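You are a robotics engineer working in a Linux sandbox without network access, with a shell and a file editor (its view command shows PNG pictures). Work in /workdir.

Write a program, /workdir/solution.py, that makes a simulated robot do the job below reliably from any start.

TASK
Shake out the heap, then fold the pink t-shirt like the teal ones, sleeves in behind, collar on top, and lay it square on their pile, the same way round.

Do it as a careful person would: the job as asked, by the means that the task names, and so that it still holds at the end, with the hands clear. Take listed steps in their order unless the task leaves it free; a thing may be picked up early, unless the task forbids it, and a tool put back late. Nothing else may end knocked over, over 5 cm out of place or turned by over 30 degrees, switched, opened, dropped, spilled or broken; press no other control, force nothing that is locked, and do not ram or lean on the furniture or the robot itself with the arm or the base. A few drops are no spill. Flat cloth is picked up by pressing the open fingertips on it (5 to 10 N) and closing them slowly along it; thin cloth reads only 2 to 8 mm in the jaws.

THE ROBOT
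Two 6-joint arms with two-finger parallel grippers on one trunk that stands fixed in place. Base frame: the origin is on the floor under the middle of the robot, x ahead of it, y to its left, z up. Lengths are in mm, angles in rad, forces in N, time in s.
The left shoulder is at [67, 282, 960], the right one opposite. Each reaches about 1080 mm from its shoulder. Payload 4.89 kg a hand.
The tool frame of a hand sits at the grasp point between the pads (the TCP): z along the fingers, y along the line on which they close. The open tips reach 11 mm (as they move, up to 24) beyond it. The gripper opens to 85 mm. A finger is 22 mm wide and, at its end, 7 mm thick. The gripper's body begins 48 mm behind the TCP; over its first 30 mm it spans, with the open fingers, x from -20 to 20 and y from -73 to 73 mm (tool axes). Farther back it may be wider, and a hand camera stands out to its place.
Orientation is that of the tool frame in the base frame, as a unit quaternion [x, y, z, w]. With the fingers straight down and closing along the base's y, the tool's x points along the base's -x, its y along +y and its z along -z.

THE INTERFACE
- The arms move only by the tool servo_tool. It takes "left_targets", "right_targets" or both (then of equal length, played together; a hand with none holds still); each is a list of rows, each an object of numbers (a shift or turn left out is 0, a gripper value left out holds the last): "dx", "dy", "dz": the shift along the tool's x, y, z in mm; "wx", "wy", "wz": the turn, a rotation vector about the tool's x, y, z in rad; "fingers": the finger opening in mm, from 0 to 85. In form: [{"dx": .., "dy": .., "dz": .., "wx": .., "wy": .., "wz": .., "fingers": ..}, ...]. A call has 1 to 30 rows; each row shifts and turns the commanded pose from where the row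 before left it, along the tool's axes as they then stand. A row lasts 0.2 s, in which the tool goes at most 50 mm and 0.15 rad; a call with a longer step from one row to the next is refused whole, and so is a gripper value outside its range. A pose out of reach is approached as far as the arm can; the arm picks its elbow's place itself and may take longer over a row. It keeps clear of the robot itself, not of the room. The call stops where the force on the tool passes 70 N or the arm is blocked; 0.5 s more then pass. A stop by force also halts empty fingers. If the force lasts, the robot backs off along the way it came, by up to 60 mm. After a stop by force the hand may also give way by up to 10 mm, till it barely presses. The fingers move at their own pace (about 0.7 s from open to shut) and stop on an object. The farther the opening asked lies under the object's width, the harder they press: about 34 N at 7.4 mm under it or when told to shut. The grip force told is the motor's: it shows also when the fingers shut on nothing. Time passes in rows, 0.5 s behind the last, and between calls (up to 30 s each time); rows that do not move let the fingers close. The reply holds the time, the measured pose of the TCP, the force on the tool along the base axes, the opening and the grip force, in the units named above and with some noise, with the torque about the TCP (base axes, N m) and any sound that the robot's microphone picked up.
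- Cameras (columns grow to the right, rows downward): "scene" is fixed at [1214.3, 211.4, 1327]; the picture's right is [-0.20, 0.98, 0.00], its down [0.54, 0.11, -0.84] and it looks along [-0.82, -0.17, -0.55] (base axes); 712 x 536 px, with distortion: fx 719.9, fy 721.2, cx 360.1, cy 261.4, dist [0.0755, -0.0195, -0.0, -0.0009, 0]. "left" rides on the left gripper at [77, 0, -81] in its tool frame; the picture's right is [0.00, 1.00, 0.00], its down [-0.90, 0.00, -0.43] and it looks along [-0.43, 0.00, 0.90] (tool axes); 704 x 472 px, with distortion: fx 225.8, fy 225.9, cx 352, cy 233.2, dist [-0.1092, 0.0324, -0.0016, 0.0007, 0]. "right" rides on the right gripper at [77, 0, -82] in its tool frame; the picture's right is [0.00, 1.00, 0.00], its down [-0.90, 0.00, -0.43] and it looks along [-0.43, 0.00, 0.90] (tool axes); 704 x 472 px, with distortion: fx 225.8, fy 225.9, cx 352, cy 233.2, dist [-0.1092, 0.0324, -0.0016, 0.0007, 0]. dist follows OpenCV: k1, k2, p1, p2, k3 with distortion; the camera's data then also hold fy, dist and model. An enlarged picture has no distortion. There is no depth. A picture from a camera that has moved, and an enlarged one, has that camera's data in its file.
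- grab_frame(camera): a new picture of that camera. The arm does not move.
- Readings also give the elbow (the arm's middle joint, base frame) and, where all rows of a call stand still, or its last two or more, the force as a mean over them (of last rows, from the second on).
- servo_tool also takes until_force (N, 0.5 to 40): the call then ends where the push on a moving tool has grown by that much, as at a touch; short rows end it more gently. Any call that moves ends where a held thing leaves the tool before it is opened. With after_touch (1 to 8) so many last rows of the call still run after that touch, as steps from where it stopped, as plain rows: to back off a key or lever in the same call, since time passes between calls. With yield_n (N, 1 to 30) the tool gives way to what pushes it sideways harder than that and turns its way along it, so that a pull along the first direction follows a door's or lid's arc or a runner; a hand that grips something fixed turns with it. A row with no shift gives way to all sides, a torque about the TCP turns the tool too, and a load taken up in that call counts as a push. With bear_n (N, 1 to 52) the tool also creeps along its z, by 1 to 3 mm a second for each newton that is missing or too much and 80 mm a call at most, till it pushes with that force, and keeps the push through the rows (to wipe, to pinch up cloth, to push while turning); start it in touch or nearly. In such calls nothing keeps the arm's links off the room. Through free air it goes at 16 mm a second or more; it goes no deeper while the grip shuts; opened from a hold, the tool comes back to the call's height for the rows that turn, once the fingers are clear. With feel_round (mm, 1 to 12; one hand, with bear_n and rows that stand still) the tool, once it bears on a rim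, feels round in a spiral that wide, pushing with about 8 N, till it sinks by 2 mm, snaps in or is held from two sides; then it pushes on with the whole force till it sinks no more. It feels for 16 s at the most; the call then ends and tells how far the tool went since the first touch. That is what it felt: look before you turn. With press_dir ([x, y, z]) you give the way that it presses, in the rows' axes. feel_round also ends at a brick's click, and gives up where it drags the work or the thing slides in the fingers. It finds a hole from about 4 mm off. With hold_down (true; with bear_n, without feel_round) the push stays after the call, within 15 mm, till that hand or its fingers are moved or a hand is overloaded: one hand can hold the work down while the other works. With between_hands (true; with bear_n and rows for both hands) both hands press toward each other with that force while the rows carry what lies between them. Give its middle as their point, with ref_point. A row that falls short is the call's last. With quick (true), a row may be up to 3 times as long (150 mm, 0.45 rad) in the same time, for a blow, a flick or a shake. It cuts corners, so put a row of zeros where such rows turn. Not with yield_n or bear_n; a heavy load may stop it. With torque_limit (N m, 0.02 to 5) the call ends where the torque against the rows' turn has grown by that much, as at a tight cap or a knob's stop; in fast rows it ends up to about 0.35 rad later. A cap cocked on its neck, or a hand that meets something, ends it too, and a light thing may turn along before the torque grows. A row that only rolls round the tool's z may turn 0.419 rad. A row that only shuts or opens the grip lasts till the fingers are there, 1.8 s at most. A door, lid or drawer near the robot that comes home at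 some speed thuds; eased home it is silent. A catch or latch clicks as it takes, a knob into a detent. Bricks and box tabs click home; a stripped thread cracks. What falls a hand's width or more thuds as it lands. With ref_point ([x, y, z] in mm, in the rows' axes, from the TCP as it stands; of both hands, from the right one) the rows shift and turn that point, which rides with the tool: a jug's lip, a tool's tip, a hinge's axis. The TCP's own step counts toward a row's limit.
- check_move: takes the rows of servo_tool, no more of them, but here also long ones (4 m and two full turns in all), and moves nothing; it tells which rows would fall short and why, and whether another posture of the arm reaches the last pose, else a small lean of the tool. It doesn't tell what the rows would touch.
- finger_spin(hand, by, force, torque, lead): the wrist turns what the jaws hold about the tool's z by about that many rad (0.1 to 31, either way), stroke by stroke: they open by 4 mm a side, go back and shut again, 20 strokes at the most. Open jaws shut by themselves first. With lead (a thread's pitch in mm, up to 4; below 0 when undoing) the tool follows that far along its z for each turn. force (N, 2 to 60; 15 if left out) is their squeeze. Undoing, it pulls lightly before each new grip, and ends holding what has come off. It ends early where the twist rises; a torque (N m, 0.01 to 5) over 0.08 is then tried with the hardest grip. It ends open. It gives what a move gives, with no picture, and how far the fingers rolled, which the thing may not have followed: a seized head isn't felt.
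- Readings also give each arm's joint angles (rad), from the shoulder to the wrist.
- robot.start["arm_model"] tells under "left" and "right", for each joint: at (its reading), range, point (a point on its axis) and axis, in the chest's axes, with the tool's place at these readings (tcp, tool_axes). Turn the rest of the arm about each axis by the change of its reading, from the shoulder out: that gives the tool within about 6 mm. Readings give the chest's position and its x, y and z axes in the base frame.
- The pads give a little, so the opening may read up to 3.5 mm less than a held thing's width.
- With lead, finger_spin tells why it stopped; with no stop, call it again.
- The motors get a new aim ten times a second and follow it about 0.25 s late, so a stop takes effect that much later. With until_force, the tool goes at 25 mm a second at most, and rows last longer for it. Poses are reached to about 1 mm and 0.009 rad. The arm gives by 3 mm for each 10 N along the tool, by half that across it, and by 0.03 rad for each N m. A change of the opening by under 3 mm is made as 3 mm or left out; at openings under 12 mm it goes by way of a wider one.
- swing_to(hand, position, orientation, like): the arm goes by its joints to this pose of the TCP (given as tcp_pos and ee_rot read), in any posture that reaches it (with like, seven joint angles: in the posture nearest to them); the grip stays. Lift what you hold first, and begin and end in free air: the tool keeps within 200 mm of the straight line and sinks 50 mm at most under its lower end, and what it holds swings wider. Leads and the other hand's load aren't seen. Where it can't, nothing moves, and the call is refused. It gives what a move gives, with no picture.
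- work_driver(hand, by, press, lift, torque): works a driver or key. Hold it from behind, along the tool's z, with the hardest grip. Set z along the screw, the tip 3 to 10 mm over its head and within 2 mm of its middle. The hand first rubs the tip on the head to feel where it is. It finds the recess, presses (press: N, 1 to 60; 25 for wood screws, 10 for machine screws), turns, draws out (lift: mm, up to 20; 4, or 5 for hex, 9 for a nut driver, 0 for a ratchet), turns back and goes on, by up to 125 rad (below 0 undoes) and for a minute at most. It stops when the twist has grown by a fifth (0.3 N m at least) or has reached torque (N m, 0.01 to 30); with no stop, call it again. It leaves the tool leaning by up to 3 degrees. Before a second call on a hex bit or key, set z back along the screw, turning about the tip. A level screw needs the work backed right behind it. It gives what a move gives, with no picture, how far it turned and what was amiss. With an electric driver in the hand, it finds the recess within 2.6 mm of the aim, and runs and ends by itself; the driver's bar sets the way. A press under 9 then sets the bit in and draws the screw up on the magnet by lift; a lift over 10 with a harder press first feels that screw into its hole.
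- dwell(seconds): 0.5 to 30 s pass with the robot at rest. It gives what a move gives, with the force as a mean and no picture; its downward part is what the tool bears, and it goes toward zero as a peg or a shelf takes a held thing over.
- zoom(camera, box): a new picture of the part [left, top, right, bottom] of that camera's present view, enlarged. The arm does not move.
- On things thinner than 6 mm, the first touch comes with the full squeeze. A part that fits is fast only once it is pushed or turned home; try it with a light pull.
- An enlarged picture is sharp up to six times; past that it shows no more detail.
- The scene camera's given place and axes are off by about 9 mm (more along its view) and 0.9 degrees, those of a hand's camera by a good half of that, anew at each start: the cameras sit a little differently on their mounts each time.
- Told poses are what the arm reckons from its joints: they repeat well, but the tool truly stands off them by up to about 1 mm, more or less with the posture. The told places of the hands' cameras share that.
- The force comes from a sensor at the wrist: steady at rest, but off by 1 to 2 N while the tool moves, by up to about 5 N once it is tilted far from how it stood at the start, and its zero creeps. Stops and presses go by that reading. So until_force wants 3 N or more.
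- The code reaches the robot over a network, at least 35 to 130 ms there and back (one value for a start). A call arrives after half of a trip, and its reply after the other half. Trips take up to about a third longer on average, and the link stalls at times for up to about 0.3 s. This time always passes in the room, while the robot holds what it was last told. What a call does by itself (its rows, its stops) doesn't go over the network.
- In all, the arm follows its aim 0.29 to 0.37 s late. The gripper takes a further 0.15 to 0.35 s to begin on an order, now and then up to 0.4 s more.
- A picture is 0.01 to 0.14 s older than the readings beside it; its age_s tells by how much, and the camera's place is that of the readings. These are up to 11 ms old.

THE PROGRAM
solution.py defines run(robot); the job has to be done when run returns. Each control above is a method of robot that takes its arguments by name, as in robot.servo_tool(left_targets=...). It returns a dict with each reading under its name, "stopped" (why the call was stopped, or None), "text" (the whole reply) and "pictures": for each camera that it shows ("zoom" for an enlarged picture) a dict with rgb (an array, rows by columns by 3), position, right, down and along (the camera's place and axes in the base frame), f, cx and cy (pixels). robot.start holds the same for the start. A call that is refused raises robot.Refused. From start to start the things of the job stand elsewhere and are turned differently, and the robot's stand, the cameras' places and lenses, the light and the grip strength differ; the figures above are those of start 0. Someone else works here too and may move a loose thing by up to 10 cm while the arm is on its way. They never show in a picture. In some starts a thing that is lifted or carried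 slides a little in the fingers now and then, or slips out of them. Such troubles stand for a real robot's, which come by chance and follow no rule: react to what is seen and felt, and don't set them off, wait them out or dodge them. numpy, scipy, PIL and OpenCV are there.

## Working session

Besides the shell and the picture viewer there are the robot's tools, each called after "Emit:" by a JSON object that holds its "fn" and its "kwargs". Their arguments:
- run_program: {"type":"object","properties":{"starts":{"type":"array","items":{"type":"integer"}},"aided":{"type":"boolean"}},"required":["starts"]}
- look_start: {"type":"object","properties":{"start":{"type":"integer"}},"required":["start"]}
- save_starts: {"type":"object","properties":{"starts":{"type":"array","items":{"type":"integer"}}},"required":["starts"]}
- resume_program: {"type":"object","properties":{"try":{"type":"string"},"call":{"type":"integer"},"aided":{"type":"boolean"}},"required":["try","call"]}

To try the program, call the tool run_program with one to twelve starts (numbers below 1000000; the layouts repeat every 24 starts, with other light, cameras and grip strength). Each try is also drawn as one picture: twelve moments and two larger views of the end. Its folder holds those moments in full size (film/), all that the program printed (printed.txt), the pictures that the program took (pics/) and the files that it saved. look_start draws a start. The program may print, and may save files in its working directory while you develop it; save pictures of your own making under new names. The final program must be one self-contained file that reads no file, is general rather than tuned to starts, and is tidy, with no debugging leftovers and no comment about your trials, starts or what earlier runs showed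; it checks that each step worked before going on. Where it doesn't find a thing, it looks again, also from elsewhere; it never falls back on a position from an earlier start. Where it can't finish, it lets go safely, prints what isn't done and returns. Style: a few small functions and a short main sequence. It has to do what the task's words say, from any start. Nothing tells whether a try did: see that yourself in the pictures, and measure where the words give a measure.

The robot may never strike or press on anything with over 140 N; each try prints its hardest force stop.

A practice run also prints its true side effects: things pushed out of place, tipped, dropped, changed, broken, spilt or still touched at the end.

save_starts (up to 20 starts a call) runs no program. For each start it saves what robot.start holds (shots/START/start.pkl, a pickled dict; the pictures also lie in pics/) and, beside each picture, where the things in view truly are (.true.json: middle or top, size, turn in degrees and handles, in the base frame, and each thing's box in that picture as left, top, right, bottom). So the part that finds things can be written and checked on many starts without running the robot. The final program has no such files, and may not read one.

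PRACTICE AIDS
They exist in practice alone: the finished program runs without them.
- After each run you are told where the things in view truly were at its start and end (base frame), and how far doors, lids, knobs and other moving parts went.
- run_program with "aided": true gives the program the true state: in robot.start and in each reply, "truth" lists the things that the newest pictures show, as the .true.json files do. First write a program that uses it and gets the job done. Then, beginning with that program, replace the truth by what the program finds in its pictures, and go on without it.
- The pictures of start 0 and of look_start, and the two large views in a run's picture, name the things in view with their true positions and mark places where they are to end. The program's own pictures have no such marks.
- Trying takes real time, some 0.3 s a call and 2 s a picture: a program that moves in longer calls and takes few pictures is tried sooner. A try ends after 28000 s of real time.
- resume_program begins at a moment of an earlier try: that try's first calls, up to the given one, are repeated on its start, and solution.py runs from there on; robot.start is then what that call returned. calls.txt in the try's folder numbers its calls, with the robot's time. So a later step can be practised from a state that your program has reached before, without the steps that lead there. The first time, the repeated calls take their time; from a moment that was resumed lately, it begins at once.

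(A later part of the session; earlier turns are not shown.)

View /tmp/m1.png

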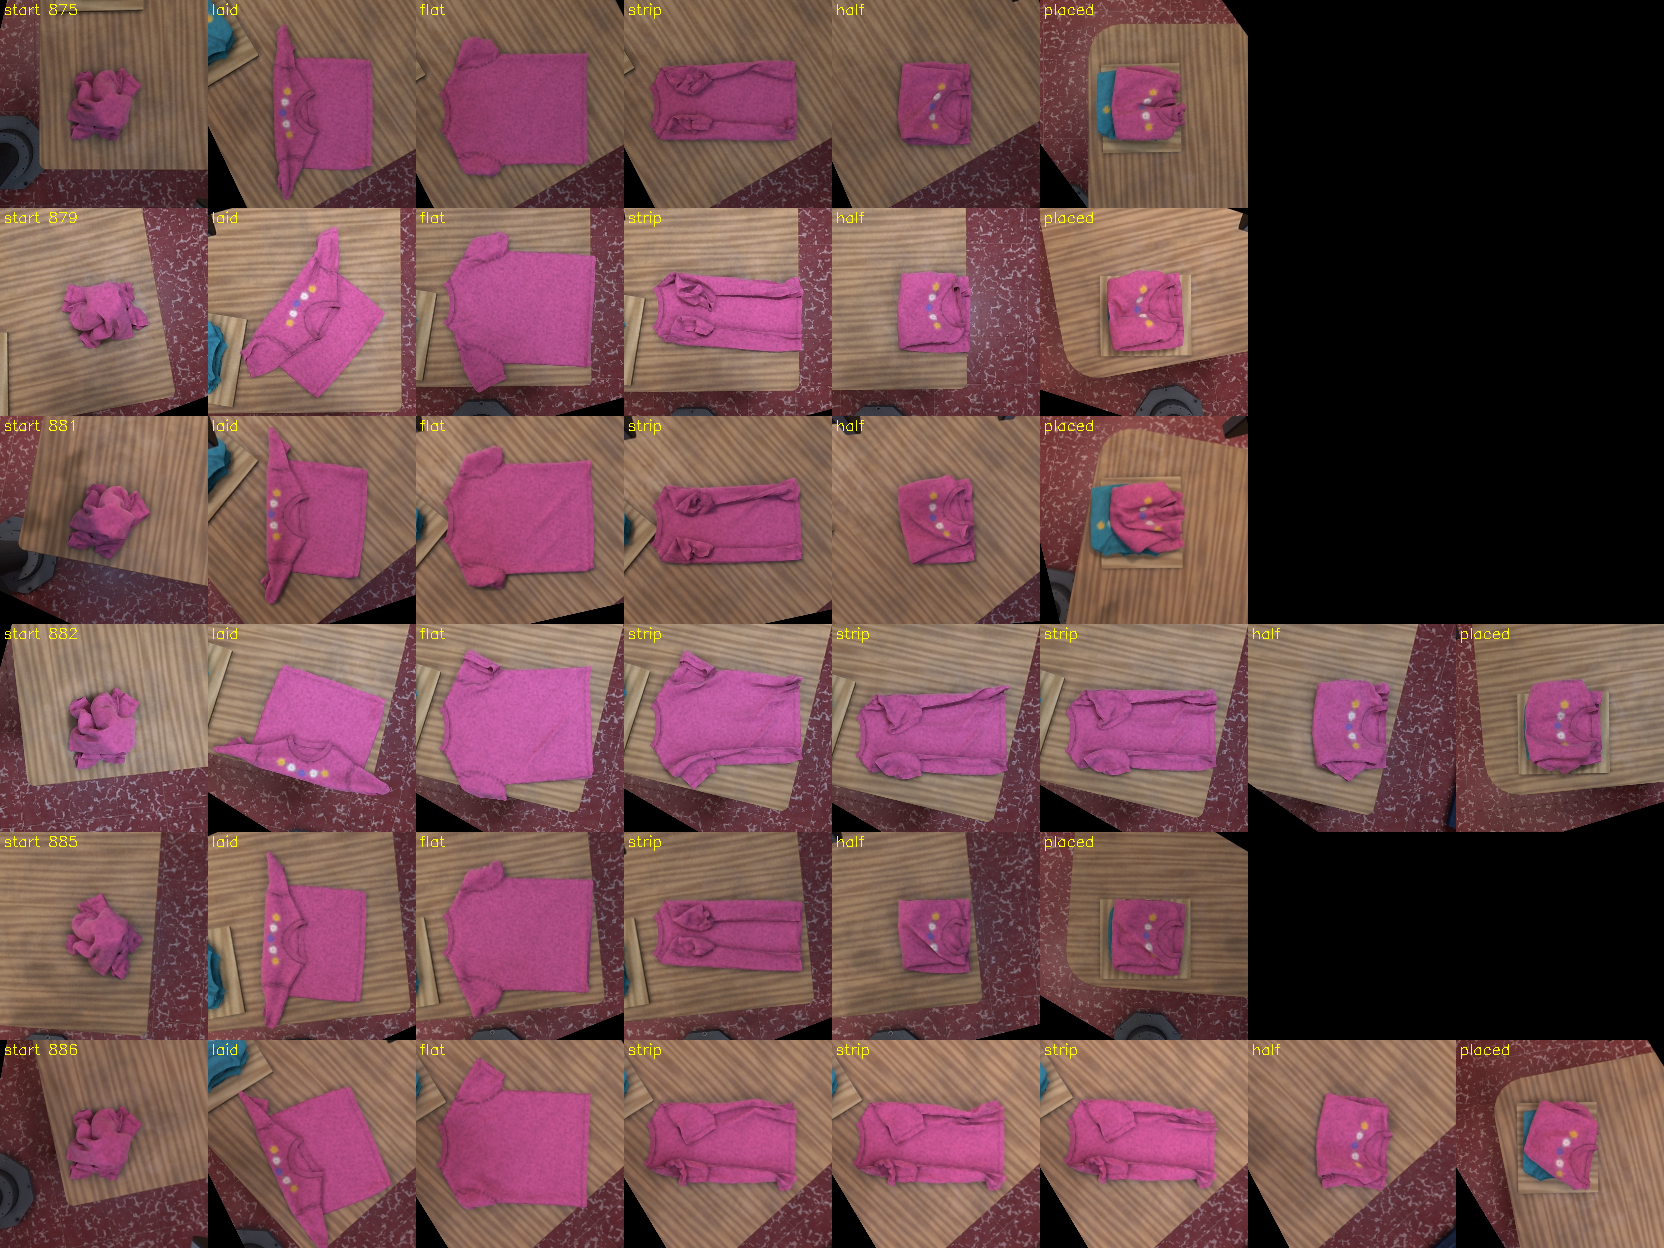

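View /tmp/m.png

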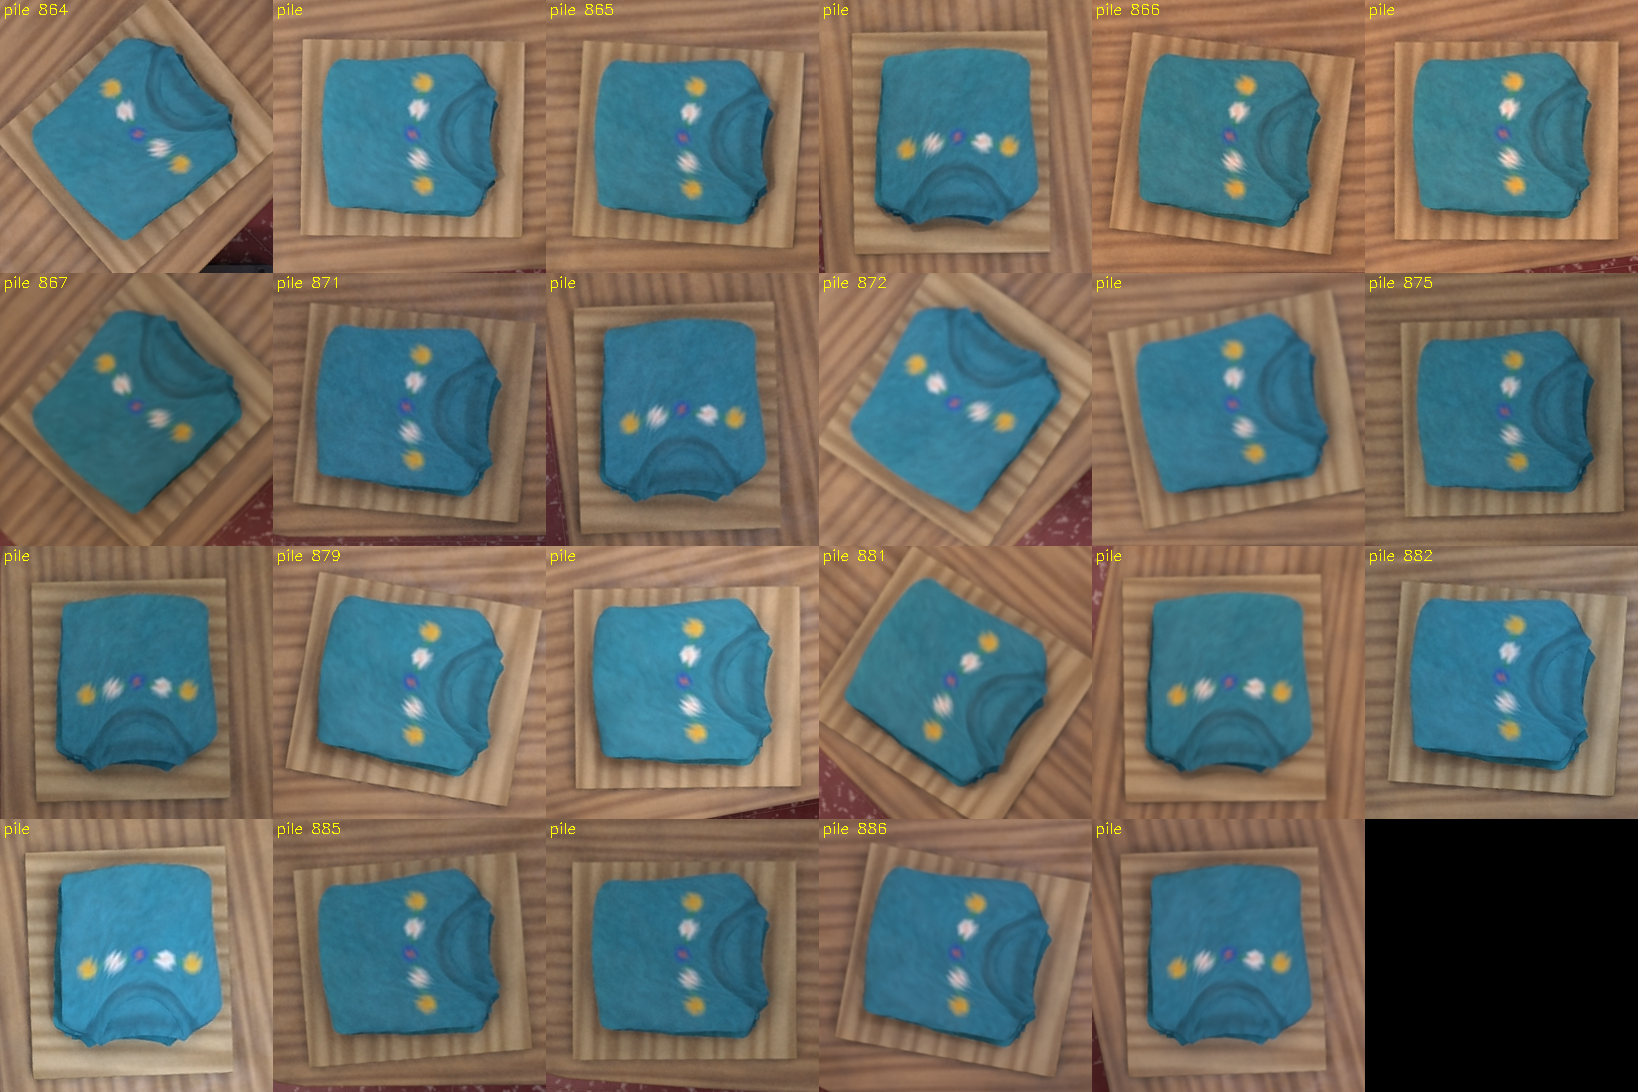

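```bash
cd /workdir; grep -n -iE "force|blocked|left the tool" runs/011_start*/log.txt | grep -v "until\|grown" | cut -c1-330 | head -40; echo; tail -22 runs/011_start867/log.txt | cut -c1-300; echo; cat dev/pinches.py; cat dev/ed.py; cat dev/cam.py
```

```text
runs/011_start864/log.txt:12:10 t 14.9 dt8 rows 21 l:[472.2, 312.7, 812.7] F[0.4, 0.4, 0.1] w0.0 g20.4 stopped in row 10 (left hand): the force on the tool changed by as much as was asked; the commanded pose now lies on the row's line, as far along as t
runs/011_start864/log.txt:17:14 t 21.2 dt5 rows 21 l:[638.0, 457.6, 763.9] F[-0.2, -0.5, 1.4] w0.0 g20.0 stopped in row 6 (left hand): the force on the tool changed by as much as was asked; the commanded pose now lies on the row's line, as far along as th
runs/011_start864/log.txt:44:31 t 49.1 dt32 rows 4 l:[907.2, 299.6, 1082.9] F[-0.8, -1.4, 0.4] w3.5 g24.4 r:[682.2, -55.5, 1082.3] F[1.2, 2.3, -0.6] w6.0 g5.3 stopped in row 4 (right hand): the force on the tool changed by as much as was asked; the commanded pose now lies on the row's line, as far along as t
runs/011_start864/log.txt:60:43 t 70.5 dt23 rows 4 l:[718.4, 349.9, 1203.1] F[-1.3, -1.2, 0.2] w2.5 g24.6 r:[510.2, 161.3, 1203.9] F[3.0, 1.0, -0.6] w2.5 g25.1 stopped in row 4 (right hand): the force on the tool changed by as much as was asked; the commanded pose now lies on the row's line, as far along as t
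runs/011_start865/log.txt:12:10 t 14.9 dt7 rows 21 l:[802.2, 460.0, 812.9] F[-0.5, 0.6, -0.2] w0.0 g24.3 stopped in row 10 (left hand): the force on the tool changed by as much as was asked; the commanded pose now lies on the row's line, as far along as t
runs/011_start865/log.txt:17:14 t 22.5 dt5 rows 21 l:[675.5, 279.3, 764.0] F[-0.8, 0.2, 0.6] w0.0 g24.4 stopped in row 7 (left hand): the force on the tool changed by as much as was asked; the commanded pose now lies on the row's line, as far along as th
runs/011_start865/log.txt:40:28 t 51.6 dt22 rows 4 l:[929.6, 289.1, 1082.6] F[-2.0, -3.3, -0.8] w4.0 g29.5 r:[898.9, -131.0, 1082.1] F[0.0, 2.7, 0.4] w4.4 g29.7 stopped in row 4 (left hand): the force on the tool changed by as much as was asked; the commanded pose now lies on the row's line, as far along as th
runs/011_start865/log.txt:56:40 t 74.2 dt12 rows 4 l:[653.8, 237.7, 1204.0] F[-1.6, -0.9, -0.5] w2.5 g29.5 r:[633.2, -39.2, 1203.3] F[-0.1, 2.4, 0.1] w1.5 g29.5 stopped in row 4 (left hand): the force on the tool changed by as much as was asked; the commanded pose now lies on the row's line, as far along as th
runs/011_start866/log.txt:12:10 t 18.2 dt7 rows 21 l:[698.0, 137.0, 813.4] F[-0.5, -0.1, 0.7] w0.0 g17.8 stopped in row 11 (left hand): the force on the tool changed by as much as was asked; the commanded pose now lies on the row's line, as far along as t
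runs/011_start866/log.txt:17:14 t 24.5 dt5 rows 21 l:[582.5, -51.3, 764.6] F[0.2, -0.3, 1.4] w0.0 g17.6 stopped in row 7 (left hand): the force on the tool changed by as much as was asked; the commanded pose now lies on the row's line, as far along as th
runs/011_start866/log.txt:45:31 t 57.2 dt24 rows 5 l:[488.1, -310.3, 1082.0] F[2.0, -0.2, -0.1] w4.0 g21.7 r:[906.5, -412.6, 1082.2] F[-2.9, 0.3, 1.4] w5.2 g4.1 stopped in row 5 (right hand): the force on the tool changed by as much as was asked; the commanded pose now lies on the row's line, as far along as t
runs/011_start866/log.txt:61:43 t 83.8 dt14 rows 4 l:[606.2, -6.1, 1200.7] F[2.5, -0.1, -1.0] w2.0 g21.6 r:[877.3, -7.7, 1199.4] F[-3.9, -0.9, 0.9] w2.9 g21.4 stopped in row 4 (left hand): the force on the tool changed by as much as was asked; the commanded pose now lies on the row's line, as far along as th
runs/011_start867/log.txt:12:10 t 19.6 dt9 rows 21 l:[296.6, 770.2, 812.7] F[0.3, -0.3, 0.3] w0.0 g34.2 stopped in row 12 (left hand): the force on the tool changed by as much as was asked; the commanded pose now lies on the row's line, as far along as t
runs/011_start867/log.txt:17:14 t 26.2 dt5 rows 21 l:[518.2, 776.5, 763.7] F[-0.1, -0.2, 1.8] w0.0 g33.4 stopped in row 7 (left hand): the force on the tool changed by as much as was asked; the commanded pose now lies on the row's line, as far along as th
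runs/011_start867/log.txt:39:27 t 52.9 dt30 rows 5 l:[861.0, 573.7, 1082.7] F[-0.8, -1.0, 0.3] w3.5 g41.7 r:[593.8, 246.0, 1082.8] F[0.1, 1.3, 0.1] w3.5 g41.5 stopped in row 5 (left hand): the force on the tool changed by as much as was asked; the commanded pose now lies on the row's line, as far along as th
runs/011_start867/log.txt:56:40 t 80.1 dt16 rows 4 l:[444.1, 738.7, 1204.9] F[-1.1, -2.7, 0.0] w1.6 g42.1 r:[328.0, 460.9, 1197.7] F[0.2, 2.9, -2.7] w1.9 g42.1 stopped in row 4 (right hand): the force on the tool changed by as much as was asked; the commanded pose now lies on the row's line, as far along as t
runs/011_start867/log.txt:59:42 t 86.2 dt11 rows 1 l:[787.6, 580.4, 775.4] F[-0.2, -0.4, 0.3] w25.6 g0.1 r:[668.3, 314.7, 775.8] F[-1.4, 0.1, -0.1] w25.6 g0.4 stopped in row 1 (right hand): the force on the tool passed its limit at 70 N (the readings are from after the stop); the commanded pose is now the me
runs/011_start867/log.txt:128:96 t 173.1 dt2 rows 3 l:[447.3, 663.3, 867.0] F[-0.1, -0.6, 0.0] w54.1 g0.2 r:[383.3, 502.0, 863.7] F[-1.0, 0.5, -0.7] w54.1 g0.0 stopped in row 2 (left hand): the arm was blocked (arm near the other arm); the commanded pose is now the measured one
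runs/011_start871/log.txt:12:10 t 15.7 dt7 rows 21 l:[384.9, 657.2, 808.6] F[-0.2, -0.5, 1.6] w0.0 g18.2 stopped in row 9 (left hand): the force on the tool changed by as much as was asked; the commanded pose now lies on the row's line, as far along as th
runs/011_start871/log.txt:17:14 t 23.6 dt4 rows 21 l:[603.4, 623.1, 763.0] F[0.1, -0.4, 0.8] w0.0 g20.2 stopped in row 6 (left hand): the force on the tool changed by as much as was asked; the commanded pose now lies on the row's line, as far along as th
runs/011_start871/log.txt:44:31 t 62.1 dt27 rows 4 l:[893.4, 437.1, 1084.1] F[0.3, -2.6, -0.7] w3.6 g27.8 r:[704.9, 62.1, 1082.8] F[1.7, 1.6, -0.2] w4.8 g17.2 stopped in row 4 (right hand): the force on the tool changed by as much as was asked; the commanded pose now lies on the row's line, as far along as t
runs/011_start871/log.txt:60:43 t 85.8 dt14 rows 4 l:[574.3, 566.8, 1204.2] F[-0.7, -2.9, -0.3] w1.5 g27.8 r:[439.4, 302.2, 1200.6] F[0.9, 1.5, -1.2] w1.5 g28.2 stopped in row 4 (right hand): the force on the tool changed by as much as was asked; the commanded pose now lies on the row's line, as far along as t
runs/011_start872/log.txt:12:10 t 18.5 dt10 rows 21 l:[322.5, 656.5, 803.5] F[-0.1, -0.5, 2.7] w0.0 g29.2 stopped in row 12 (left hand): the force on the tool changed by as much as was asked; the commanded pose now lies on the row's line, as far along as t
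runs/011_start872/log.txt:17:14 t 24.8 dt5 rows 21 l:[489.1, 808.7, 763.8] F[-0.4, 0.0, 1.6] w0.0 g30.9 stopped in row 6 (left hand): the force on the tool changed by as much as was asked; the commanded pose now lies on the row's line, as far along as th
runs/011_start872/log.txt:39:27 t 51.1 dt33 rows 5 l:[873.7, 477.0, 1083.1] F[-2.1, -2.1, -0.9] w4.4 g38.6 r:[578.9, 176.8, 1083.6] F[2.0, 1.6, -0.5] w4.8 g6.0 stopped in row 5 (left hand): the force on the tool changed by as much as was asked; the commanded pose now lies on the row's line, as far along as th
runs/011_start872/log.txt:55:39 t 73.9 dt23 rows 5 l:[557.9, 677.1, 1203.6] F[-1.4, -1.8, -0.6] w2.0 g38.7 r:[358.0, 452.7, 1197.1] F[0.8, 2.2, -1.5] w2.0 g39.6 stopped in row 5 (left hand): the force on the tool changed by as much as was asked; the commanded pose now lies on the row's line, as far along as th
runs/011_start875/log.txt:12:10 t 14.9 dt8 rows 21 l:[449.2, 707.5, 812.5] F[0.0, -0.1, 0.1] w0.0 g23.6 stopped in row 10 (left hand): the force on the tool changed by as much as was asked; the commanded pose now lies on the row's line, as far along as t
runs/011_start875/log.txt:17:14 t 21.4 dt5 rows 21 l:[621.7, 570.5, 763.8] F[0.5, -0.2, 1.0] w0.0 g23.9 stopped in row 7 (left hand): the force on the tool changed by as much as was asked; the commanded pose now lies on the row's line, as far along as th
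runs/011_start875/log.txt:44:31 t 54.9 dt24 rows 4 l:[877.5, 472.5, 1083.2] F[-1.6, -2.9, 0.1] w4.0 g29.9 r:[671.4, 107.9, 1081.8] F[1.5, 3.0, 0.2] w4.3 g29.8 stopped in row 4 (left hand): the force on the tool changed by as much as was asked; the commanded pose now lies on the row's line, as far along as th
runs/011_start875/log.txt:60:43 t 77.2 dt15 rows 4 l:[609.6, 603.3, 1203.3] F[-1.4, -2.2, 0.1] w2.4 g29.9 r:[464.0, 348.9, 1198.7] F[1.4, 3.4, 0.0] w2.4 g29.9 stopped in row 4 (right hand): the force on the tool changed by as much as was asked; the commanded pose now lies on the row's line, as far along as t
runs/011_start879/log.txt:12:10 t 18.7 dt8 rows 21 l:[648.9, 105.0, 812.8] F[-0.3, 0.3, -0.2] w0.0 g36.4 stopped in row 10 (left hand): the force on the tool changed by as much as was asked; the commanded pose now lies on the row's line, as far along as t
runs/011_start879/log.txt:17:14 t 27.0 dt7 rows 21 l:[528.6, -79.0, 763.7] F[-0.1, 0.4, -0.1] w0.0 g36.1 stopped in row 7 (left hand): the force on the tool changed by as much as was asked; the commanded pose now lies on the row's line, as far along as th
runs/011_start879/log.txt:46:32 t 64.7 dt18 rows 4 l:[448.5, -258.7, 1083.1] F[2.2, -1.5, -0.6] w3.2 g44.9 r:[808.0, -476.5, 1082.2] F[-2.5, 1.7, -0.5] w4.0 g11.8 stopped in row 4 (left hand): the force on the tool changed by as much as was asked; the commanded pose now lies on the row's line, as far along as th
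runs/011_start879/log.txt:62:44 t 88.4 dt16 rows 4 l:[558.7, -49.6, 1203.9] F[1.7, 0.2, -0.2] w2.4 g44.7 r:[829.1, -60.0, 1201.1] F[-2.7, 0.4, 0.9] w2.4 g43.9 stopped in row 4 (left hand): the force on the tool changed by as much as was asked; the commanded pose now lies on the row's line, as far along as th
runs/011_start881/log.txt:12:10 t 19.2 dt9 rows 21 l:[733.8, 165.7, 811.7] F[-0.3, -0.7, 0.5] w0.0 g21.2 stopped in row 12 (left hand): the force on the tool changed by as much as was asked; the commanded pose now lies on the row's line, as far along as t
runs/011_start881/log.txt:17:14 t 25.9 dt6 rows 21 l:[529.5, 80.0, 764.2] F[0.6, -0.8, 0.4] w0.0 g24.9 stopped in row 7 (left hand): the force on the tool changed by as much as was asked; the commanded pose now lies on the row's line, as far along as th
runs/011_start881/log.txt:45:31 t 56.5 dt28 rows 5 l:[435.8, -322.8, 1082.9] F[1.8, 0.5, -1.4] w3.7 g30.6 r:[837.0, -289.9, 1084.1] F[-1.4, 0.2, -0.4] w4.3 g18.5 stopped in row 4 (left hand): the force on the tool changed by as much as was asked; the commanded pose now lies on the row's line, as far along as th
runs/011_start881/log.txt:63:44 t 79.5 dt20 rows 4 l:[618.7, 20.1, 1203.5] F[1.2, 1.0, -2.5] w2.8 g30.6 r:[884.1, 32.8, 1196.9] F[-4.4, 0.7, -2.5] w2.8 g30.8 stopped in row 4 (left hand): the force on the tool changed by as much as was asked; the commanded pose now lies on the row's line, as far along as th
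runs/011_start882/log.txt:12:10 t 15.7 dt10 rows 21 l:[805.3, 570.9, 812.4] F[-0.5, 0.6, -0.8] w0.0 g32.4 stopped in row 12 (left hand): the force on the tool changed by as much as was asked; the commanded pose now lies on the row's line, as far along as t
runs/011_start882/log.txt:17:14 t 23.9 dt5 rows 21 l:[677.6, 390.7, 762.9] F[-0.2, 0.3, 1.4] w0.0 g32.5 stopped in row 7 (left hand): the force on the tool changed by as much as was asked; the commanded pose now lies on the row's line, as far along as th

LOOK strip 84 at 578 514 741 1.143 area 75546 print 0 left
MOVE cost 0.0 [('l', [476, 462], [483, 479], 'lean0.0', 'twist0.00')]
85 t 157.1 dt3 rows 3 l:[468.8, 442.1, 894.3] F[0.4, -0.3, 0.3] w44.5 g0.1 r:[471.6, -293.6, 1082.3] F[-0.3, 0.0, 0.5] w44.2 g0.0 
86 t 158.6 dt6 rows 4 l:[468.5, 441.5, 780.9] F[0.2, -0.2, 0.9] w44.5 g0.0 
87 t 159.6 dt22 rows 1 l:[470.3, 443.5, 765.1] F[-0.1, 1.6, 13.0] w45.4 g3.1 
88 t 161.6 dt62 rows 3 l:[477.8, 461.8, 768.3] F[-1.8, -3.0, 15.9] w3.2 g41.7 
89 t 163.4 dt50 rows 5 l:[484.0, 480.0, 776.0] F[-0.5, -0.9, 1.0] w3.2 g41.6 
90 t 164.7 dt37 rows 1 l:[483.9, 479.9, 776.0] F[-0.2, -1.0, 0.8] w25.9 g0.0 
91 t 165.8 dt24 rows 2 l:[482.8, 480.3, 892.9] F[0.0, -0.6, 0.0] w25.9 g0.0 
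92 t 167.9 dt6 rows 3 l:[583.6, 515.4, 1178.2] F[-0.1, -0.3, 0.0] w70.1 g0.0 r:[471.6, -293.5, 1082.2] F[0.4, -0.5, 1.3] w70.1 g0.0 
93 zoom {'camera': 'left', 'box': [150, 0, 550, 290]}
LOOK strip 93 at 579 514 741 1.143 area 74155 print 0 left
STEP fold_in_half
measure [748 457] 156.5 L 382 W 216
MOVE cost 2.2 [('r', [411, 499], [666, 388], 'lean0.4', 'twist0.00'), ('l', [471, 652], [737, 536], 'lean0.0', 'twist0.00')]
94 t 171.3 dt6 rows 8 l:[446.3, 664.1, 893.2] F[-0.2, -0.5, 0.3] w54.1 g0.0 r:[382.0, 500.8, 891.4] F[-1.6, 0.3, -0.7] w54.1 g0.0 
95 t 172.3 dt2 rows 4 l:[447.1, 663.3, 866.8] F[0.0, -0.2, 0.6] w54.1 g0.0 r:[383.3, 502.0, 863.5] F[-1.5, 0.8, -0.4] w54.1 g0.0 
96 t 173.1 dt2 rows 3 l:[447.3, 663.3, 867.0] F[-0.1, -0.6, 0.0] w54.1 g0.2 r:[383.3, 502.0, 863.7] F[-1.0, 0.5, -0.7] w54.1 g0.0 stopped in row 2 (left hand): the arm was blocked (arm near the other arm); the commanded pose is now the measured one
97 t 174.1 dt2 rows 3 l:[446.7, 662.7, 856.0] F[0.2, -0.5, 0.4] w54.1 g0.1 r:[383.4, 502.1, 852.8] F[-1.4, 0.6, -0.3] w54.1 g0.0 
98 t 175.5 dt2 rows 1 l:[446.8, 662.7, 856.1] F[0.0, -0.5, 0.6] w40.0 g0.1 r:[383.4, 502.0, 852.8] F[-1.4, 0.3, -0.3] w40.0 g0.0 
99 t 176.6 dt2 rows 2 l:[446.5, 663.0, 944.0] F[-0.2, -0.5, 0.0] w40.0 g0.1 r:[382.9, 502.5, 941.4] F[-2.0, 0.7, -0.3] w40.0 g0.0 
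END

import sys,re; sys.path.insert(0,'/workdir/dev')
from looks import *
for d in runs(sys.argv[1]):
    L=[l for l in open(d+'/log.txt') if not l.startswith('     T')]; out=[]; prev={}
    for l in L:
        if l.startswith('LOOK'): out.append('|'+l.split()[1][:2]+'|')
        for h,p,F,w,g in re.findall(r'([lr]):\[(.*?)\] F\[(.*?)\] w([\d.]+) g([\d.]+)',l):
            w=float(w); z=float(p.split(',')[2]); f=float(F.split(',')[2])
            if h in prev and prev[h][0]>20 and w<20: out.append(f"{h}{prev[h][1]:.0f}>{f:.0f}:{w:.1f}"+('!!' if w<1 else ''))
            prev[h]=(w,f,z)
        if 'left the tool' in l: out.append('LEFT')
    print(d.split('start')[1],' '.join(out))
def sub(f,a,b):
    f='/workdir/src/'+f; s=open(f).read(); assert s.count(a)==1,(f,s.count(a),a); open(f,'w').write(s.replace(a,b))
def cut(f,a,b,new):
    f='/workdir/src/'+f; s=open(f).read(); i=s.index(a); j=s.index(b,i) if b else len(s); open(f,'w').write(s[:i]+new+s[j:])
import numpy as np, cv2, json, pickle
def project(p, P):
    P=np.asarray(P,float); d=P-np.asarray(p['position'])
    z=d@np.asarray(p['along']); x=d@np.asarray(p['right'])/z; y=d@np.asarray(p['down'])/z
    k1,k2,p1,p2,k3=p.get('dist',np.zeros(5)) if p.get('dist') is not None else np.zeros(5)
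    r2=x*x+y*y; s=1+k1*r2+k2*r2*r2+k3*r2**3
    xd=x*s+2*p1*x*y+p2*(r2+2*x*x); yd=y*s+p1*(r2+2*y*y)+2*p2*x*y
    u=p['f']*xd+p['cx']; v=p.get('fy',p['f'])*yd+p['cy']
    bad=(z<=1)|(r2>6)
    return np.where(bad,-1,u),np.where(bad,-1,v)
def top(p,z,x0=100,x1=1400,y0=-500,y1=1100,res=2):
    # image up = +x, image left = +y
    xs=np.arange(x1,x0,-res); ys=np.arange(y1,y0,-res)
    X,Y=np.meshgrid(xs,ys,indexing='ij')
    u,v=project(p,np.stack([X,Y,np.full(X.shape,z)],-1))
    return cv2.remap(p['rgb'],u.astype('f4'),v.astype('f4'),cv2.INTER_LINEAR)
def load(path):
    p=json.load(open(path.replace('.png','.json'))); p['rgb']=cv2.imread(path)[:,:,::-1].copy(); return p
import glob,os
def pk(path):
    p=pickle.load(open(path,'rb')); p['rgb']=cv2.imdecode(p['rgb'],1); return p
def topc(p,c,half=280,res=1.,z=742):
    return top(p,z,c[0]-half,c[0]+half,c[1]-half,c[1]+half,res)
def label(im,t):
    im=np.ascontiguousarray(im[:,:,::-1]); cv2.putText(im,t,(3,14),0,.5,(0,255,255),1); return im
def grid(ims,cols,out='/tmp/m.png'):
    ims=list(ims)
    while len(ims)%cols: ims.append(ims[0]*0)
    cv2.imwrite(out,np.vstack([np.hstack(ims[i:i+cols]) for i in range(0,len(ims),cols)]))
```

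```bash
cd /workdir; python3 dev/pinches.py 11 | cut -c1-260 | head -150
```

```text
864 l0>0:0.0!! r-1>0:0.0!! |pi| |st| l6>8:4.0 r8>7:6.5 |la| l7>8:2.5 r8>9:2.5 |fl| l9>9:6.8 r6>6:2.5 l10>12:2.0 l8>7:0.0!! l9>8:2.0 |st| l10>11:3.2 |st| l9>12:0.0!! r10>10:8.0 l10>14:5.2 |pi| |ha| l5>6:3.5 |pl|
865 l-1>0:0.0!! r0>0:0.0!! |pi| |st| l7>7:4.0 r9>10:6.1 |la| l6>6:2.5 r9>9:1.5 |fl| l13>15:8.0 r10>11:2.9 l7>9:2.5 r17>17:4.8 |st| l10>9:8.4 |st| l14>13:2.5 |st| l7>7:2.9 r6>9:4.8 |pi| |ha| l5>8:3.6 |pl|
866 l0>1:0.0!! r1>1:0.0!! |pi| |st| l14>14:4.4 r8>7:5.6 |la| l9>9:2.0 r9>7:2.9 |fl| l7>10:4.4 r9>10:2.3 l15>16:2.0 r7>7:2.3 |st| l13>11:2.9 r7>9:1.6 |pi| |ha| l8>11:4.8 |pl|
867 l0>0:0.0!! r0>0:0.0!! |pi| |st| l8>11:4.8 r11>9:3.5 |la| l8>8:1.6 r9>9:1.9 r-0>-1:6.4 |fl| l6>8:2.6 r13>12:3.8 l8>8:2.6 l10>10:2.6 |st| l10>21:3.8 l9>9:2.6 |st| l13>16:3.2 |st|
871 l-0>-0:0.0!! r0>0:0.0!! |pi| |st| l14>11:4.3 r12>11:5.2 |la| l7>7:1.5 r9>9:1.5 |fl| l14>12:2.4 r11>15:2.0 l6>6:2.4 l12>10:2.8 |st| l6>7:2.8 |st| l8>10:2.4 r8>9:3.2 |pi| |ha| l5>8:3.6 |pl|
872 l-0>0:0.0!! r0>-0:0.0!! |pi| |st| l9>9:4.4 r9>9:5.2 |la| l5>8:2.0 r7>10:2.0 |fl| l11>11:6.4 r6>7:2.3 l7>7:2.3 l7>9:1.6 |st| l8>6:2.0 |st| l8>8:2.0 |st| l5>8:3.2 r12>10:2.3 |pi| |ha| l7>9:3.6 |pl|
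875 l0>0:0.0!! r0>1:0.0!! |pi| |st| l12>11:4.8 r8>10:4.8 |la| l6>6:2.4 r8>8:2.4 |fl| l8>8:2.4 r16>20:1.9 l7>6:2.4 l10>10:2.4 |st| l6>8:3.1 r10>13:1.6 |pi| |ha| l7>8:3.1 |pl|
879 l-0>-0:0.0!! r-1>-0:0.0!! |pi| |st| l19>36:4.5 r12>24:4.0 |la| l7>8:2.4 r6>6:2.4 |fl| l8>7:3.5 r6>11:2.9 l16>17:1.6 r7>6:2.4 |st| l10>12:1.9 r6>8:1.9 |pi| |ha| r6>9:3.5 |pl|
881 l0>0:0.0!! r-0>0:0.0!! |pi| |st| l11>12:4.3 r8>7:4.7 |la| l7>8:2.8 r7>8:2.8 |fl| l9>12:1.9 r7>6:2.5 l13>13:1.6 r7>8:2.8 |st| l12>13:2.8 r5>5:2.5 |pi| |ha| r6>8:4.0 |pl|
882 l0>0:0.0!! r-0>-1:0.0!! |pi| |st| l7>8:4.1 r7>9:5.3 |la| l5>6:1.5 r14>14:0.0!! r16>15:1.5 |fl| l10>9:5.6 r6>8:2.4 l12>13:2.7 l15>2:0.0!! LEFT l15>14:0.0!! l16>16:0.0!! |st| l8>8:3.2 l17>16:1.5 |st| l15>13:2.4 |st| l11>11:2.4 r16>15:2.0 |pi| |ha| l7>8:3.2 |
885 l0>1:0.0!! r-1>-1:0.0!! |pi| |st| l11>12:4.3 r6>6:4.3 |la| l5>8:2.3 r5>5:2.7 |fl| l10>11:6.2 r6>12:2.3 l15>15:2.3 r6>5:2.7 |st| l12>11:0.0!! r5>8:2.7 l10>11:3.9 |pi| |ha| r7>10:3.9 |pl|
886 l0>-0:0.0!! r0>0:0.0!! |pi| |st| l7>7:4.7 r6>6:5.3 |la| l6>6:1.6 r7>8:1.6 |fl| l12>14:2.5 r7>7:3.1 l8>8:1.9 l7>6:1.9 |st| l9>8:3.1 |st| l10>10:1.9 |st| l5>6:6.8 r9>9:0.0!! r10>10:2.5 |pi| |ha| l6>8:4.0 |pl|
```

```bash
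cd /workdir; sed -n 54,64p runs/011_start867/log.txt | cut -c1-400; echo; grep -n "70 N" -B6 -A4 runs/011_start882/log.txt | cut -c1-330; grep -n "TROUBLE" -B22 runs/011_start882/log.txt | cut -c1-200; tail -8 runs/011_start882/log.txt | cut -c1-250; cat runs/011_start882/printed.txt
```

```text
38 t 74.5 dt23 rows 3 l:[781.2, 522.1, 765.9] F[1.8, -1.8, 8.3] w1.6 g41.8 r:[600.1, 341.7, 767.7] F[-1.6, -1.6, 9.2] w1.9 g41.2 
39 t 78.3 dt55 rows 15 l:[436.1, 721.7, 1204.0] F[-0.3, -0.7, 0.0] w1.6 g41.4 r:[335.3, 478.1, 1197.3] F[-1.1, 0.6, -2.6] w1.9 g41.9 
40 t 80.1 dt16 rows 4 l:[444.1, 738.7, 1204.9] F[-1.1, -2.7, 0.0] w1.6 g42.1 r:[328.0, 460.9, 1197.7] F[0.2, 2.9, -2.7] w1.9 g42.1 stopped in row 4 (right hand): the force on the tool changed by as much as was asked; the commanded pose now lies on the row's line, as far along as t
span 286
41 t 85.3 dt49 rows 22 l:[787.0, 579.4, 775.4] F[-1.0, -2.2, 0.7] w1.6 g41.2 r:[666.3, 314.5, 775.0] F[-0.8, 1.9, -0.4] w1.9 g41.6 
42 t 86.2 dt11 rows 1 l:[787.6, 580.4, 775.4] F[-0.2, -0.4, 0.3] w25.6 g0.1 r:[668.3, 314.7, 775.8] F[-1.4, 0.1, -0.1] w25.6 g0.4 stopped in row 1 (right hand): the force on the tool passed its limit at 70 N (the readings are from after the stop); the commanded pose is now the me
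43 t 87.4 dt8 rows 2 l:[785.9, 578.5, 893.0] F[-0.1, -0.5, -0.2] w25.6 g0.1 r:[665.4, 313.9, 890.5] F[-1.8, -0.1, -0.7] w6.4 g0.0 
44 t 89.7 dt3 rows 6 l:[572.4, 524.5, 1177.4] F[-0.1, -0.2, 0.0] w70.1 g0.1 r:[471.5, -293.1, 1082.0] F[0.0, 0.3, 0.4] w69.4 g0.0 
45 zoom {'camera': 'left', 'box': [150, 0, 550, 290]}
LOOK flat 45 at 587 544 739 1.143 area 114223 print 0 left
STEP fold_sides

133-LOOK strip 103 at 833 199 740 0.244 area 78518 print 0 left
134-STEP fold_in_half
135-measure [872  19] 104.0 L 389 W 211
136-MOVE cost 2.9 [('r', [707, 326], [778, 40], 'lean0.6', 'twist0.30'), ('l', [872, 363], [942, 85], 'lean0.2', 'twist0.00')]
137-104 t 183.4 dt5 rows 7 l:[862.3, 387.3, 893.1] F[0.3, 0.1, -0.2] w54.4 g0.1 r:[681.9, 343.8, 891.6] F[0.4, 0.4, 2.4] w54.4 g0.1 
138-105 t 184.9 dt14 rows 4 l:[862.6, 388.8, 779.8] F[-0.4, -0.2, 0.5] w54.4 g0.0 r:[684.6, 346.5, 779.5] F[0.4, 1.0, 2.2] w54.4 g0.1 
139:106 t 186.0 dt21 rows 1 l:[862.4, 389.5, 765.2] F[-0.2, -0.1, 0.3] w54.4 g0.0 r:[683.5, 344.6, 763.6] F[-0.5, -0.1, 5.1] w54.4 g0.5 stopped in row 1 (right hand): the force on the tool passed its limit at 70 N (the readings are from after the stop); the commanded pose is now the me
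140-107 t 186.8 dt23 rows 1 l:[862.2, 389.8, 761.4] F[-2.3, 0.2, 10.6] w55.6 g3.0 r:[683.1, 346.0, 763.3] F[0.2, 2.6, 15.5] w55.3 g2.7 
141-108 t 188.8 dt50 rows 3 l:[867.9, 363.8, 765.7] F[-0.4, 1.1, 10.7] w2.4 g39.5 r:[694.4, 321.8, 766.0] F[-2.6, 2.8, 15.0] w2.0 g40.0 
142-109 t 193.1 dt97 rows 13 l:[933.2, 88.7, 784.7] F[0.1, 0.3, -0.5] w2.4 g39.5 r:[771.7, 33.8, 785.6] F[0.4, 1.3, 2.3] w2.0 g39.7 
143-110 t 194.6 dt31 rows 1 l:[933.2, 88.7, 784.7] F[0.4, -0.1, -0.2] w26.4 g0.0 r:[771.7, 33.8, 785.6] F[0.2, 1.0, 1.7] w26.0 g0.1 
78-56 t 109.6 dt8 rows 9 l:[992.8, 116.7, 889.2] F[-0.1, 1.1, -0.8] w44.4 g0.1 r:[470.4, -292.1, 1082.6] F[0.2, 0.3, -0.5] w44.4 g0.0 
79-57 t 111.1 dt5 rows 4 l:[994.3, 116.7, 776.6] F[-0.1, 0.8, -0.3] w44.4 g0.0 
80-58 t 112.0 dt8 rows 1 l:[994.4, 116.2, 764.4] F[-1.3, -0.6, 11.7] w45.2 g3.2 
81-59 t 113.9 dt21 rows 3 l:[978.3, 105.8, 766.2] F[3.1, 2.2, 12.9] w2.7 g40.0 
82-60 t 116.0 dt27 rows 7 l:[932.8, 85.5, 773.2] F[0.3, 0.4, 0.1] w2.4 g39.4 
83-61 t 117.5 dt17 rows 1 l:[932.5, 85.2, 772.8] F[0.1, 0.1, -0.4] w25.7 g0.0 
84-62 t 118.7 dt13 rows 2 l:[932.2, 85.9, 890.6] F[-0.3, 0.0, -0.7] w25.7 g0.0 
85-MOVE cost 1.1 [('l', [965, 361], [804, 310], 'lean0.6', 'twist0.00')]
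86-63 t 120.4 dt8 rows 3 l:[981.3, 381.4, 887.8] F[-0.5, 1.2, -0.8] w44.4 g0.0 r:[470.7, -292.3, 1082.6] F[0.1, 0.4, -0.4] w44.4 g0.2 
87-64 t 121.9 dt8 rows 4 l:[982.3, 379.3, 775.0] F[-0.6, 0.5, -0.3] w44.4 g0.0 
88-65 t 123.1 dt11 rows 1 l:[982.4, 379.8, 763.1] F[-5.3, -0.5, 14.7] w45.6 g7.7 
89-66 t 124.6 dt15 rows 3 l:[963.8, 376.4, 764.9] F[-0.9, -0.7, 2.5] w0.0 g32.0 stopped in row 3 (left hand): the held thing left the tool; the commanded pose is now the measured one
90-67 t 126.3 dt10 rows 2 l:[974.0, 377.3, 789.0] F[-0.2, 0.6, -0.4] w44.4 g0.1 
91-68 t 127.4 dt6 rows 2 l:[974.1, 377.2, 774.6] F[-0.3, 0.6, 0.0] w44.4 g0.0 
92-69 t 129.1 dt13 rows 1 l:[975.0, 377.7, 762.8] F[-1.8, 0.3, 15.3] w44.9 g1.8 
93-70 t 130.4 dt8 rows 3 l:[955.5, 373.2, 764.9] F[7.8, 1.1, 13.7] w0.0 g32.0 
94-71 t 132.2 dt16 rows 2 l:[965.0, 374.4, 788.4] F[-0.8, 0.6, -0.4] w44.4 g0.0 
95-72 t 133.3 dt13 rows 2 l:[964.9, 374.4, 773.0] F[-0.6, 0.5, 0.5] w44.4 g0.1 
96-73 t 134.3 dt14 rows 1 l:[966.1, 375.5, 763.1] F[-2.7, 0.8, 16.0] w44.9 g2.2 
97-74 t 135.6 dt18 rows 3 l:[944.2, 370.7, 765.0] F[-4.7, 1.7, 15.6] w0.0 g32.9 
98-75 t 137.7 dt19 rows 1 l:[944.2, 370.8, 765.0] F[0.0, 0.6, -0.7] w26.0 g0.1 
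99-76 t 138.8 dt11 rows 2 l:[944.8, 369.5, 888.9] F[-0.4, 0.9, -0.7] w26.0 g0.0 
100:TROUBLE in pinch : the fingers did not catch the cloth
120 t 209.5 dt37 rows 3 l:[828.4, 184.7, 766.0] F[-0.3, 3.0, 8.1] w3.2 g39.8 
121 t 213.6 dt102 rows 17 l:[813.6, 649.5, 827.2] F[-0.5, -0.3, 0.1] w3.2 g39.9 
122 t 214.9 dt24 rows 1 l:[813.5, 649.6, 826.8] F[-0.3, 0.0, 0.5] w26.0 g0.1 
123 t 216.1 dt5 rows 2 l:[814.1, 649.9, 893.1] F[-0.7, 0.5, -0.4] w26.0 g0.0 
124 t 218.1 dt4 rows 3 l:[761.4, 561.1, 1184.1] F[-0.3, 0.4, 0.0] w70.0 g0.0 r:[470.6, -292.4, 1083.4] F[-0.2, 0.8, -0.1] w70.0 g0.0 
125 zoom {'camera': 'left', 'box': [150, 0, 550, 290]}
LOOK placed 125 at 807 570 793 -0.087 area 41487 print 467 left
END
```

```bash
cd /workdir; ls runs/011_start864 | tr '\n' ' '; ls runs/011_start864/film; cat dev/ends.py; python3 dev/looks.py 11 -t half,placed -r 1.1 -H 150 -c 6
```

```text
calls.txt film film.png log.txt p002_wide.pkl p003_wide.pkl p005_zoom.pkl p007_zoom.pkl p017_zoom.pkl p018_wide.pkl p020_zoom.pkl p022_zoom.pkl p024_zoom.pkl p025_wide.pkl p037_zoom.pkl p048_zoom.pkl p075_zoom.pkl p084_zoom.pkl p097_zoom.pkl p099_zoom.pkl p109_zoom.pkl pics printed.txt solution.py 00_0s.png
01_11s.png
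02_26s.png
03_44s.png
04_61s.png
05_76s.png
06_95s.png
07_108s.png
08_128s.png
09_145s.png
10_170s.png
11_185s.png
import sys,re; sys.path.insert(0,'/workdir/dev')
from looks import *
sel=[int(a) for a in sys.argv[2:]]; ims=[]
for i,d in enumerate(runs(sys.argv[1])):
    if sel and i not in sel: continue
    L=looks(d); r=[label(view(p,c,z+2,turn,160,1.),tag+' '+d.split('start')[1]+' '+var(d)) for tag,p,c,z,turn in L if tag in('half','placed')][-2:]
    for l in open(d+'/log.txt'):
        if l.startswith('SNAP'):
            p=pk(glob.glob(f'{d}/p{int(l.split()[1]):03d}_*.pkl')[0]); im=p['rgb']; h,w=im.shape[:2]; r.append(label(cv2.resize(im[:,(w-h)//2:(w+h)//2],(320,320),interpolation=cv2.INTER_AREA),''))
    if r: ims+=(r+[r[0]*0]*4)[:4]
grid(ims,4)
```

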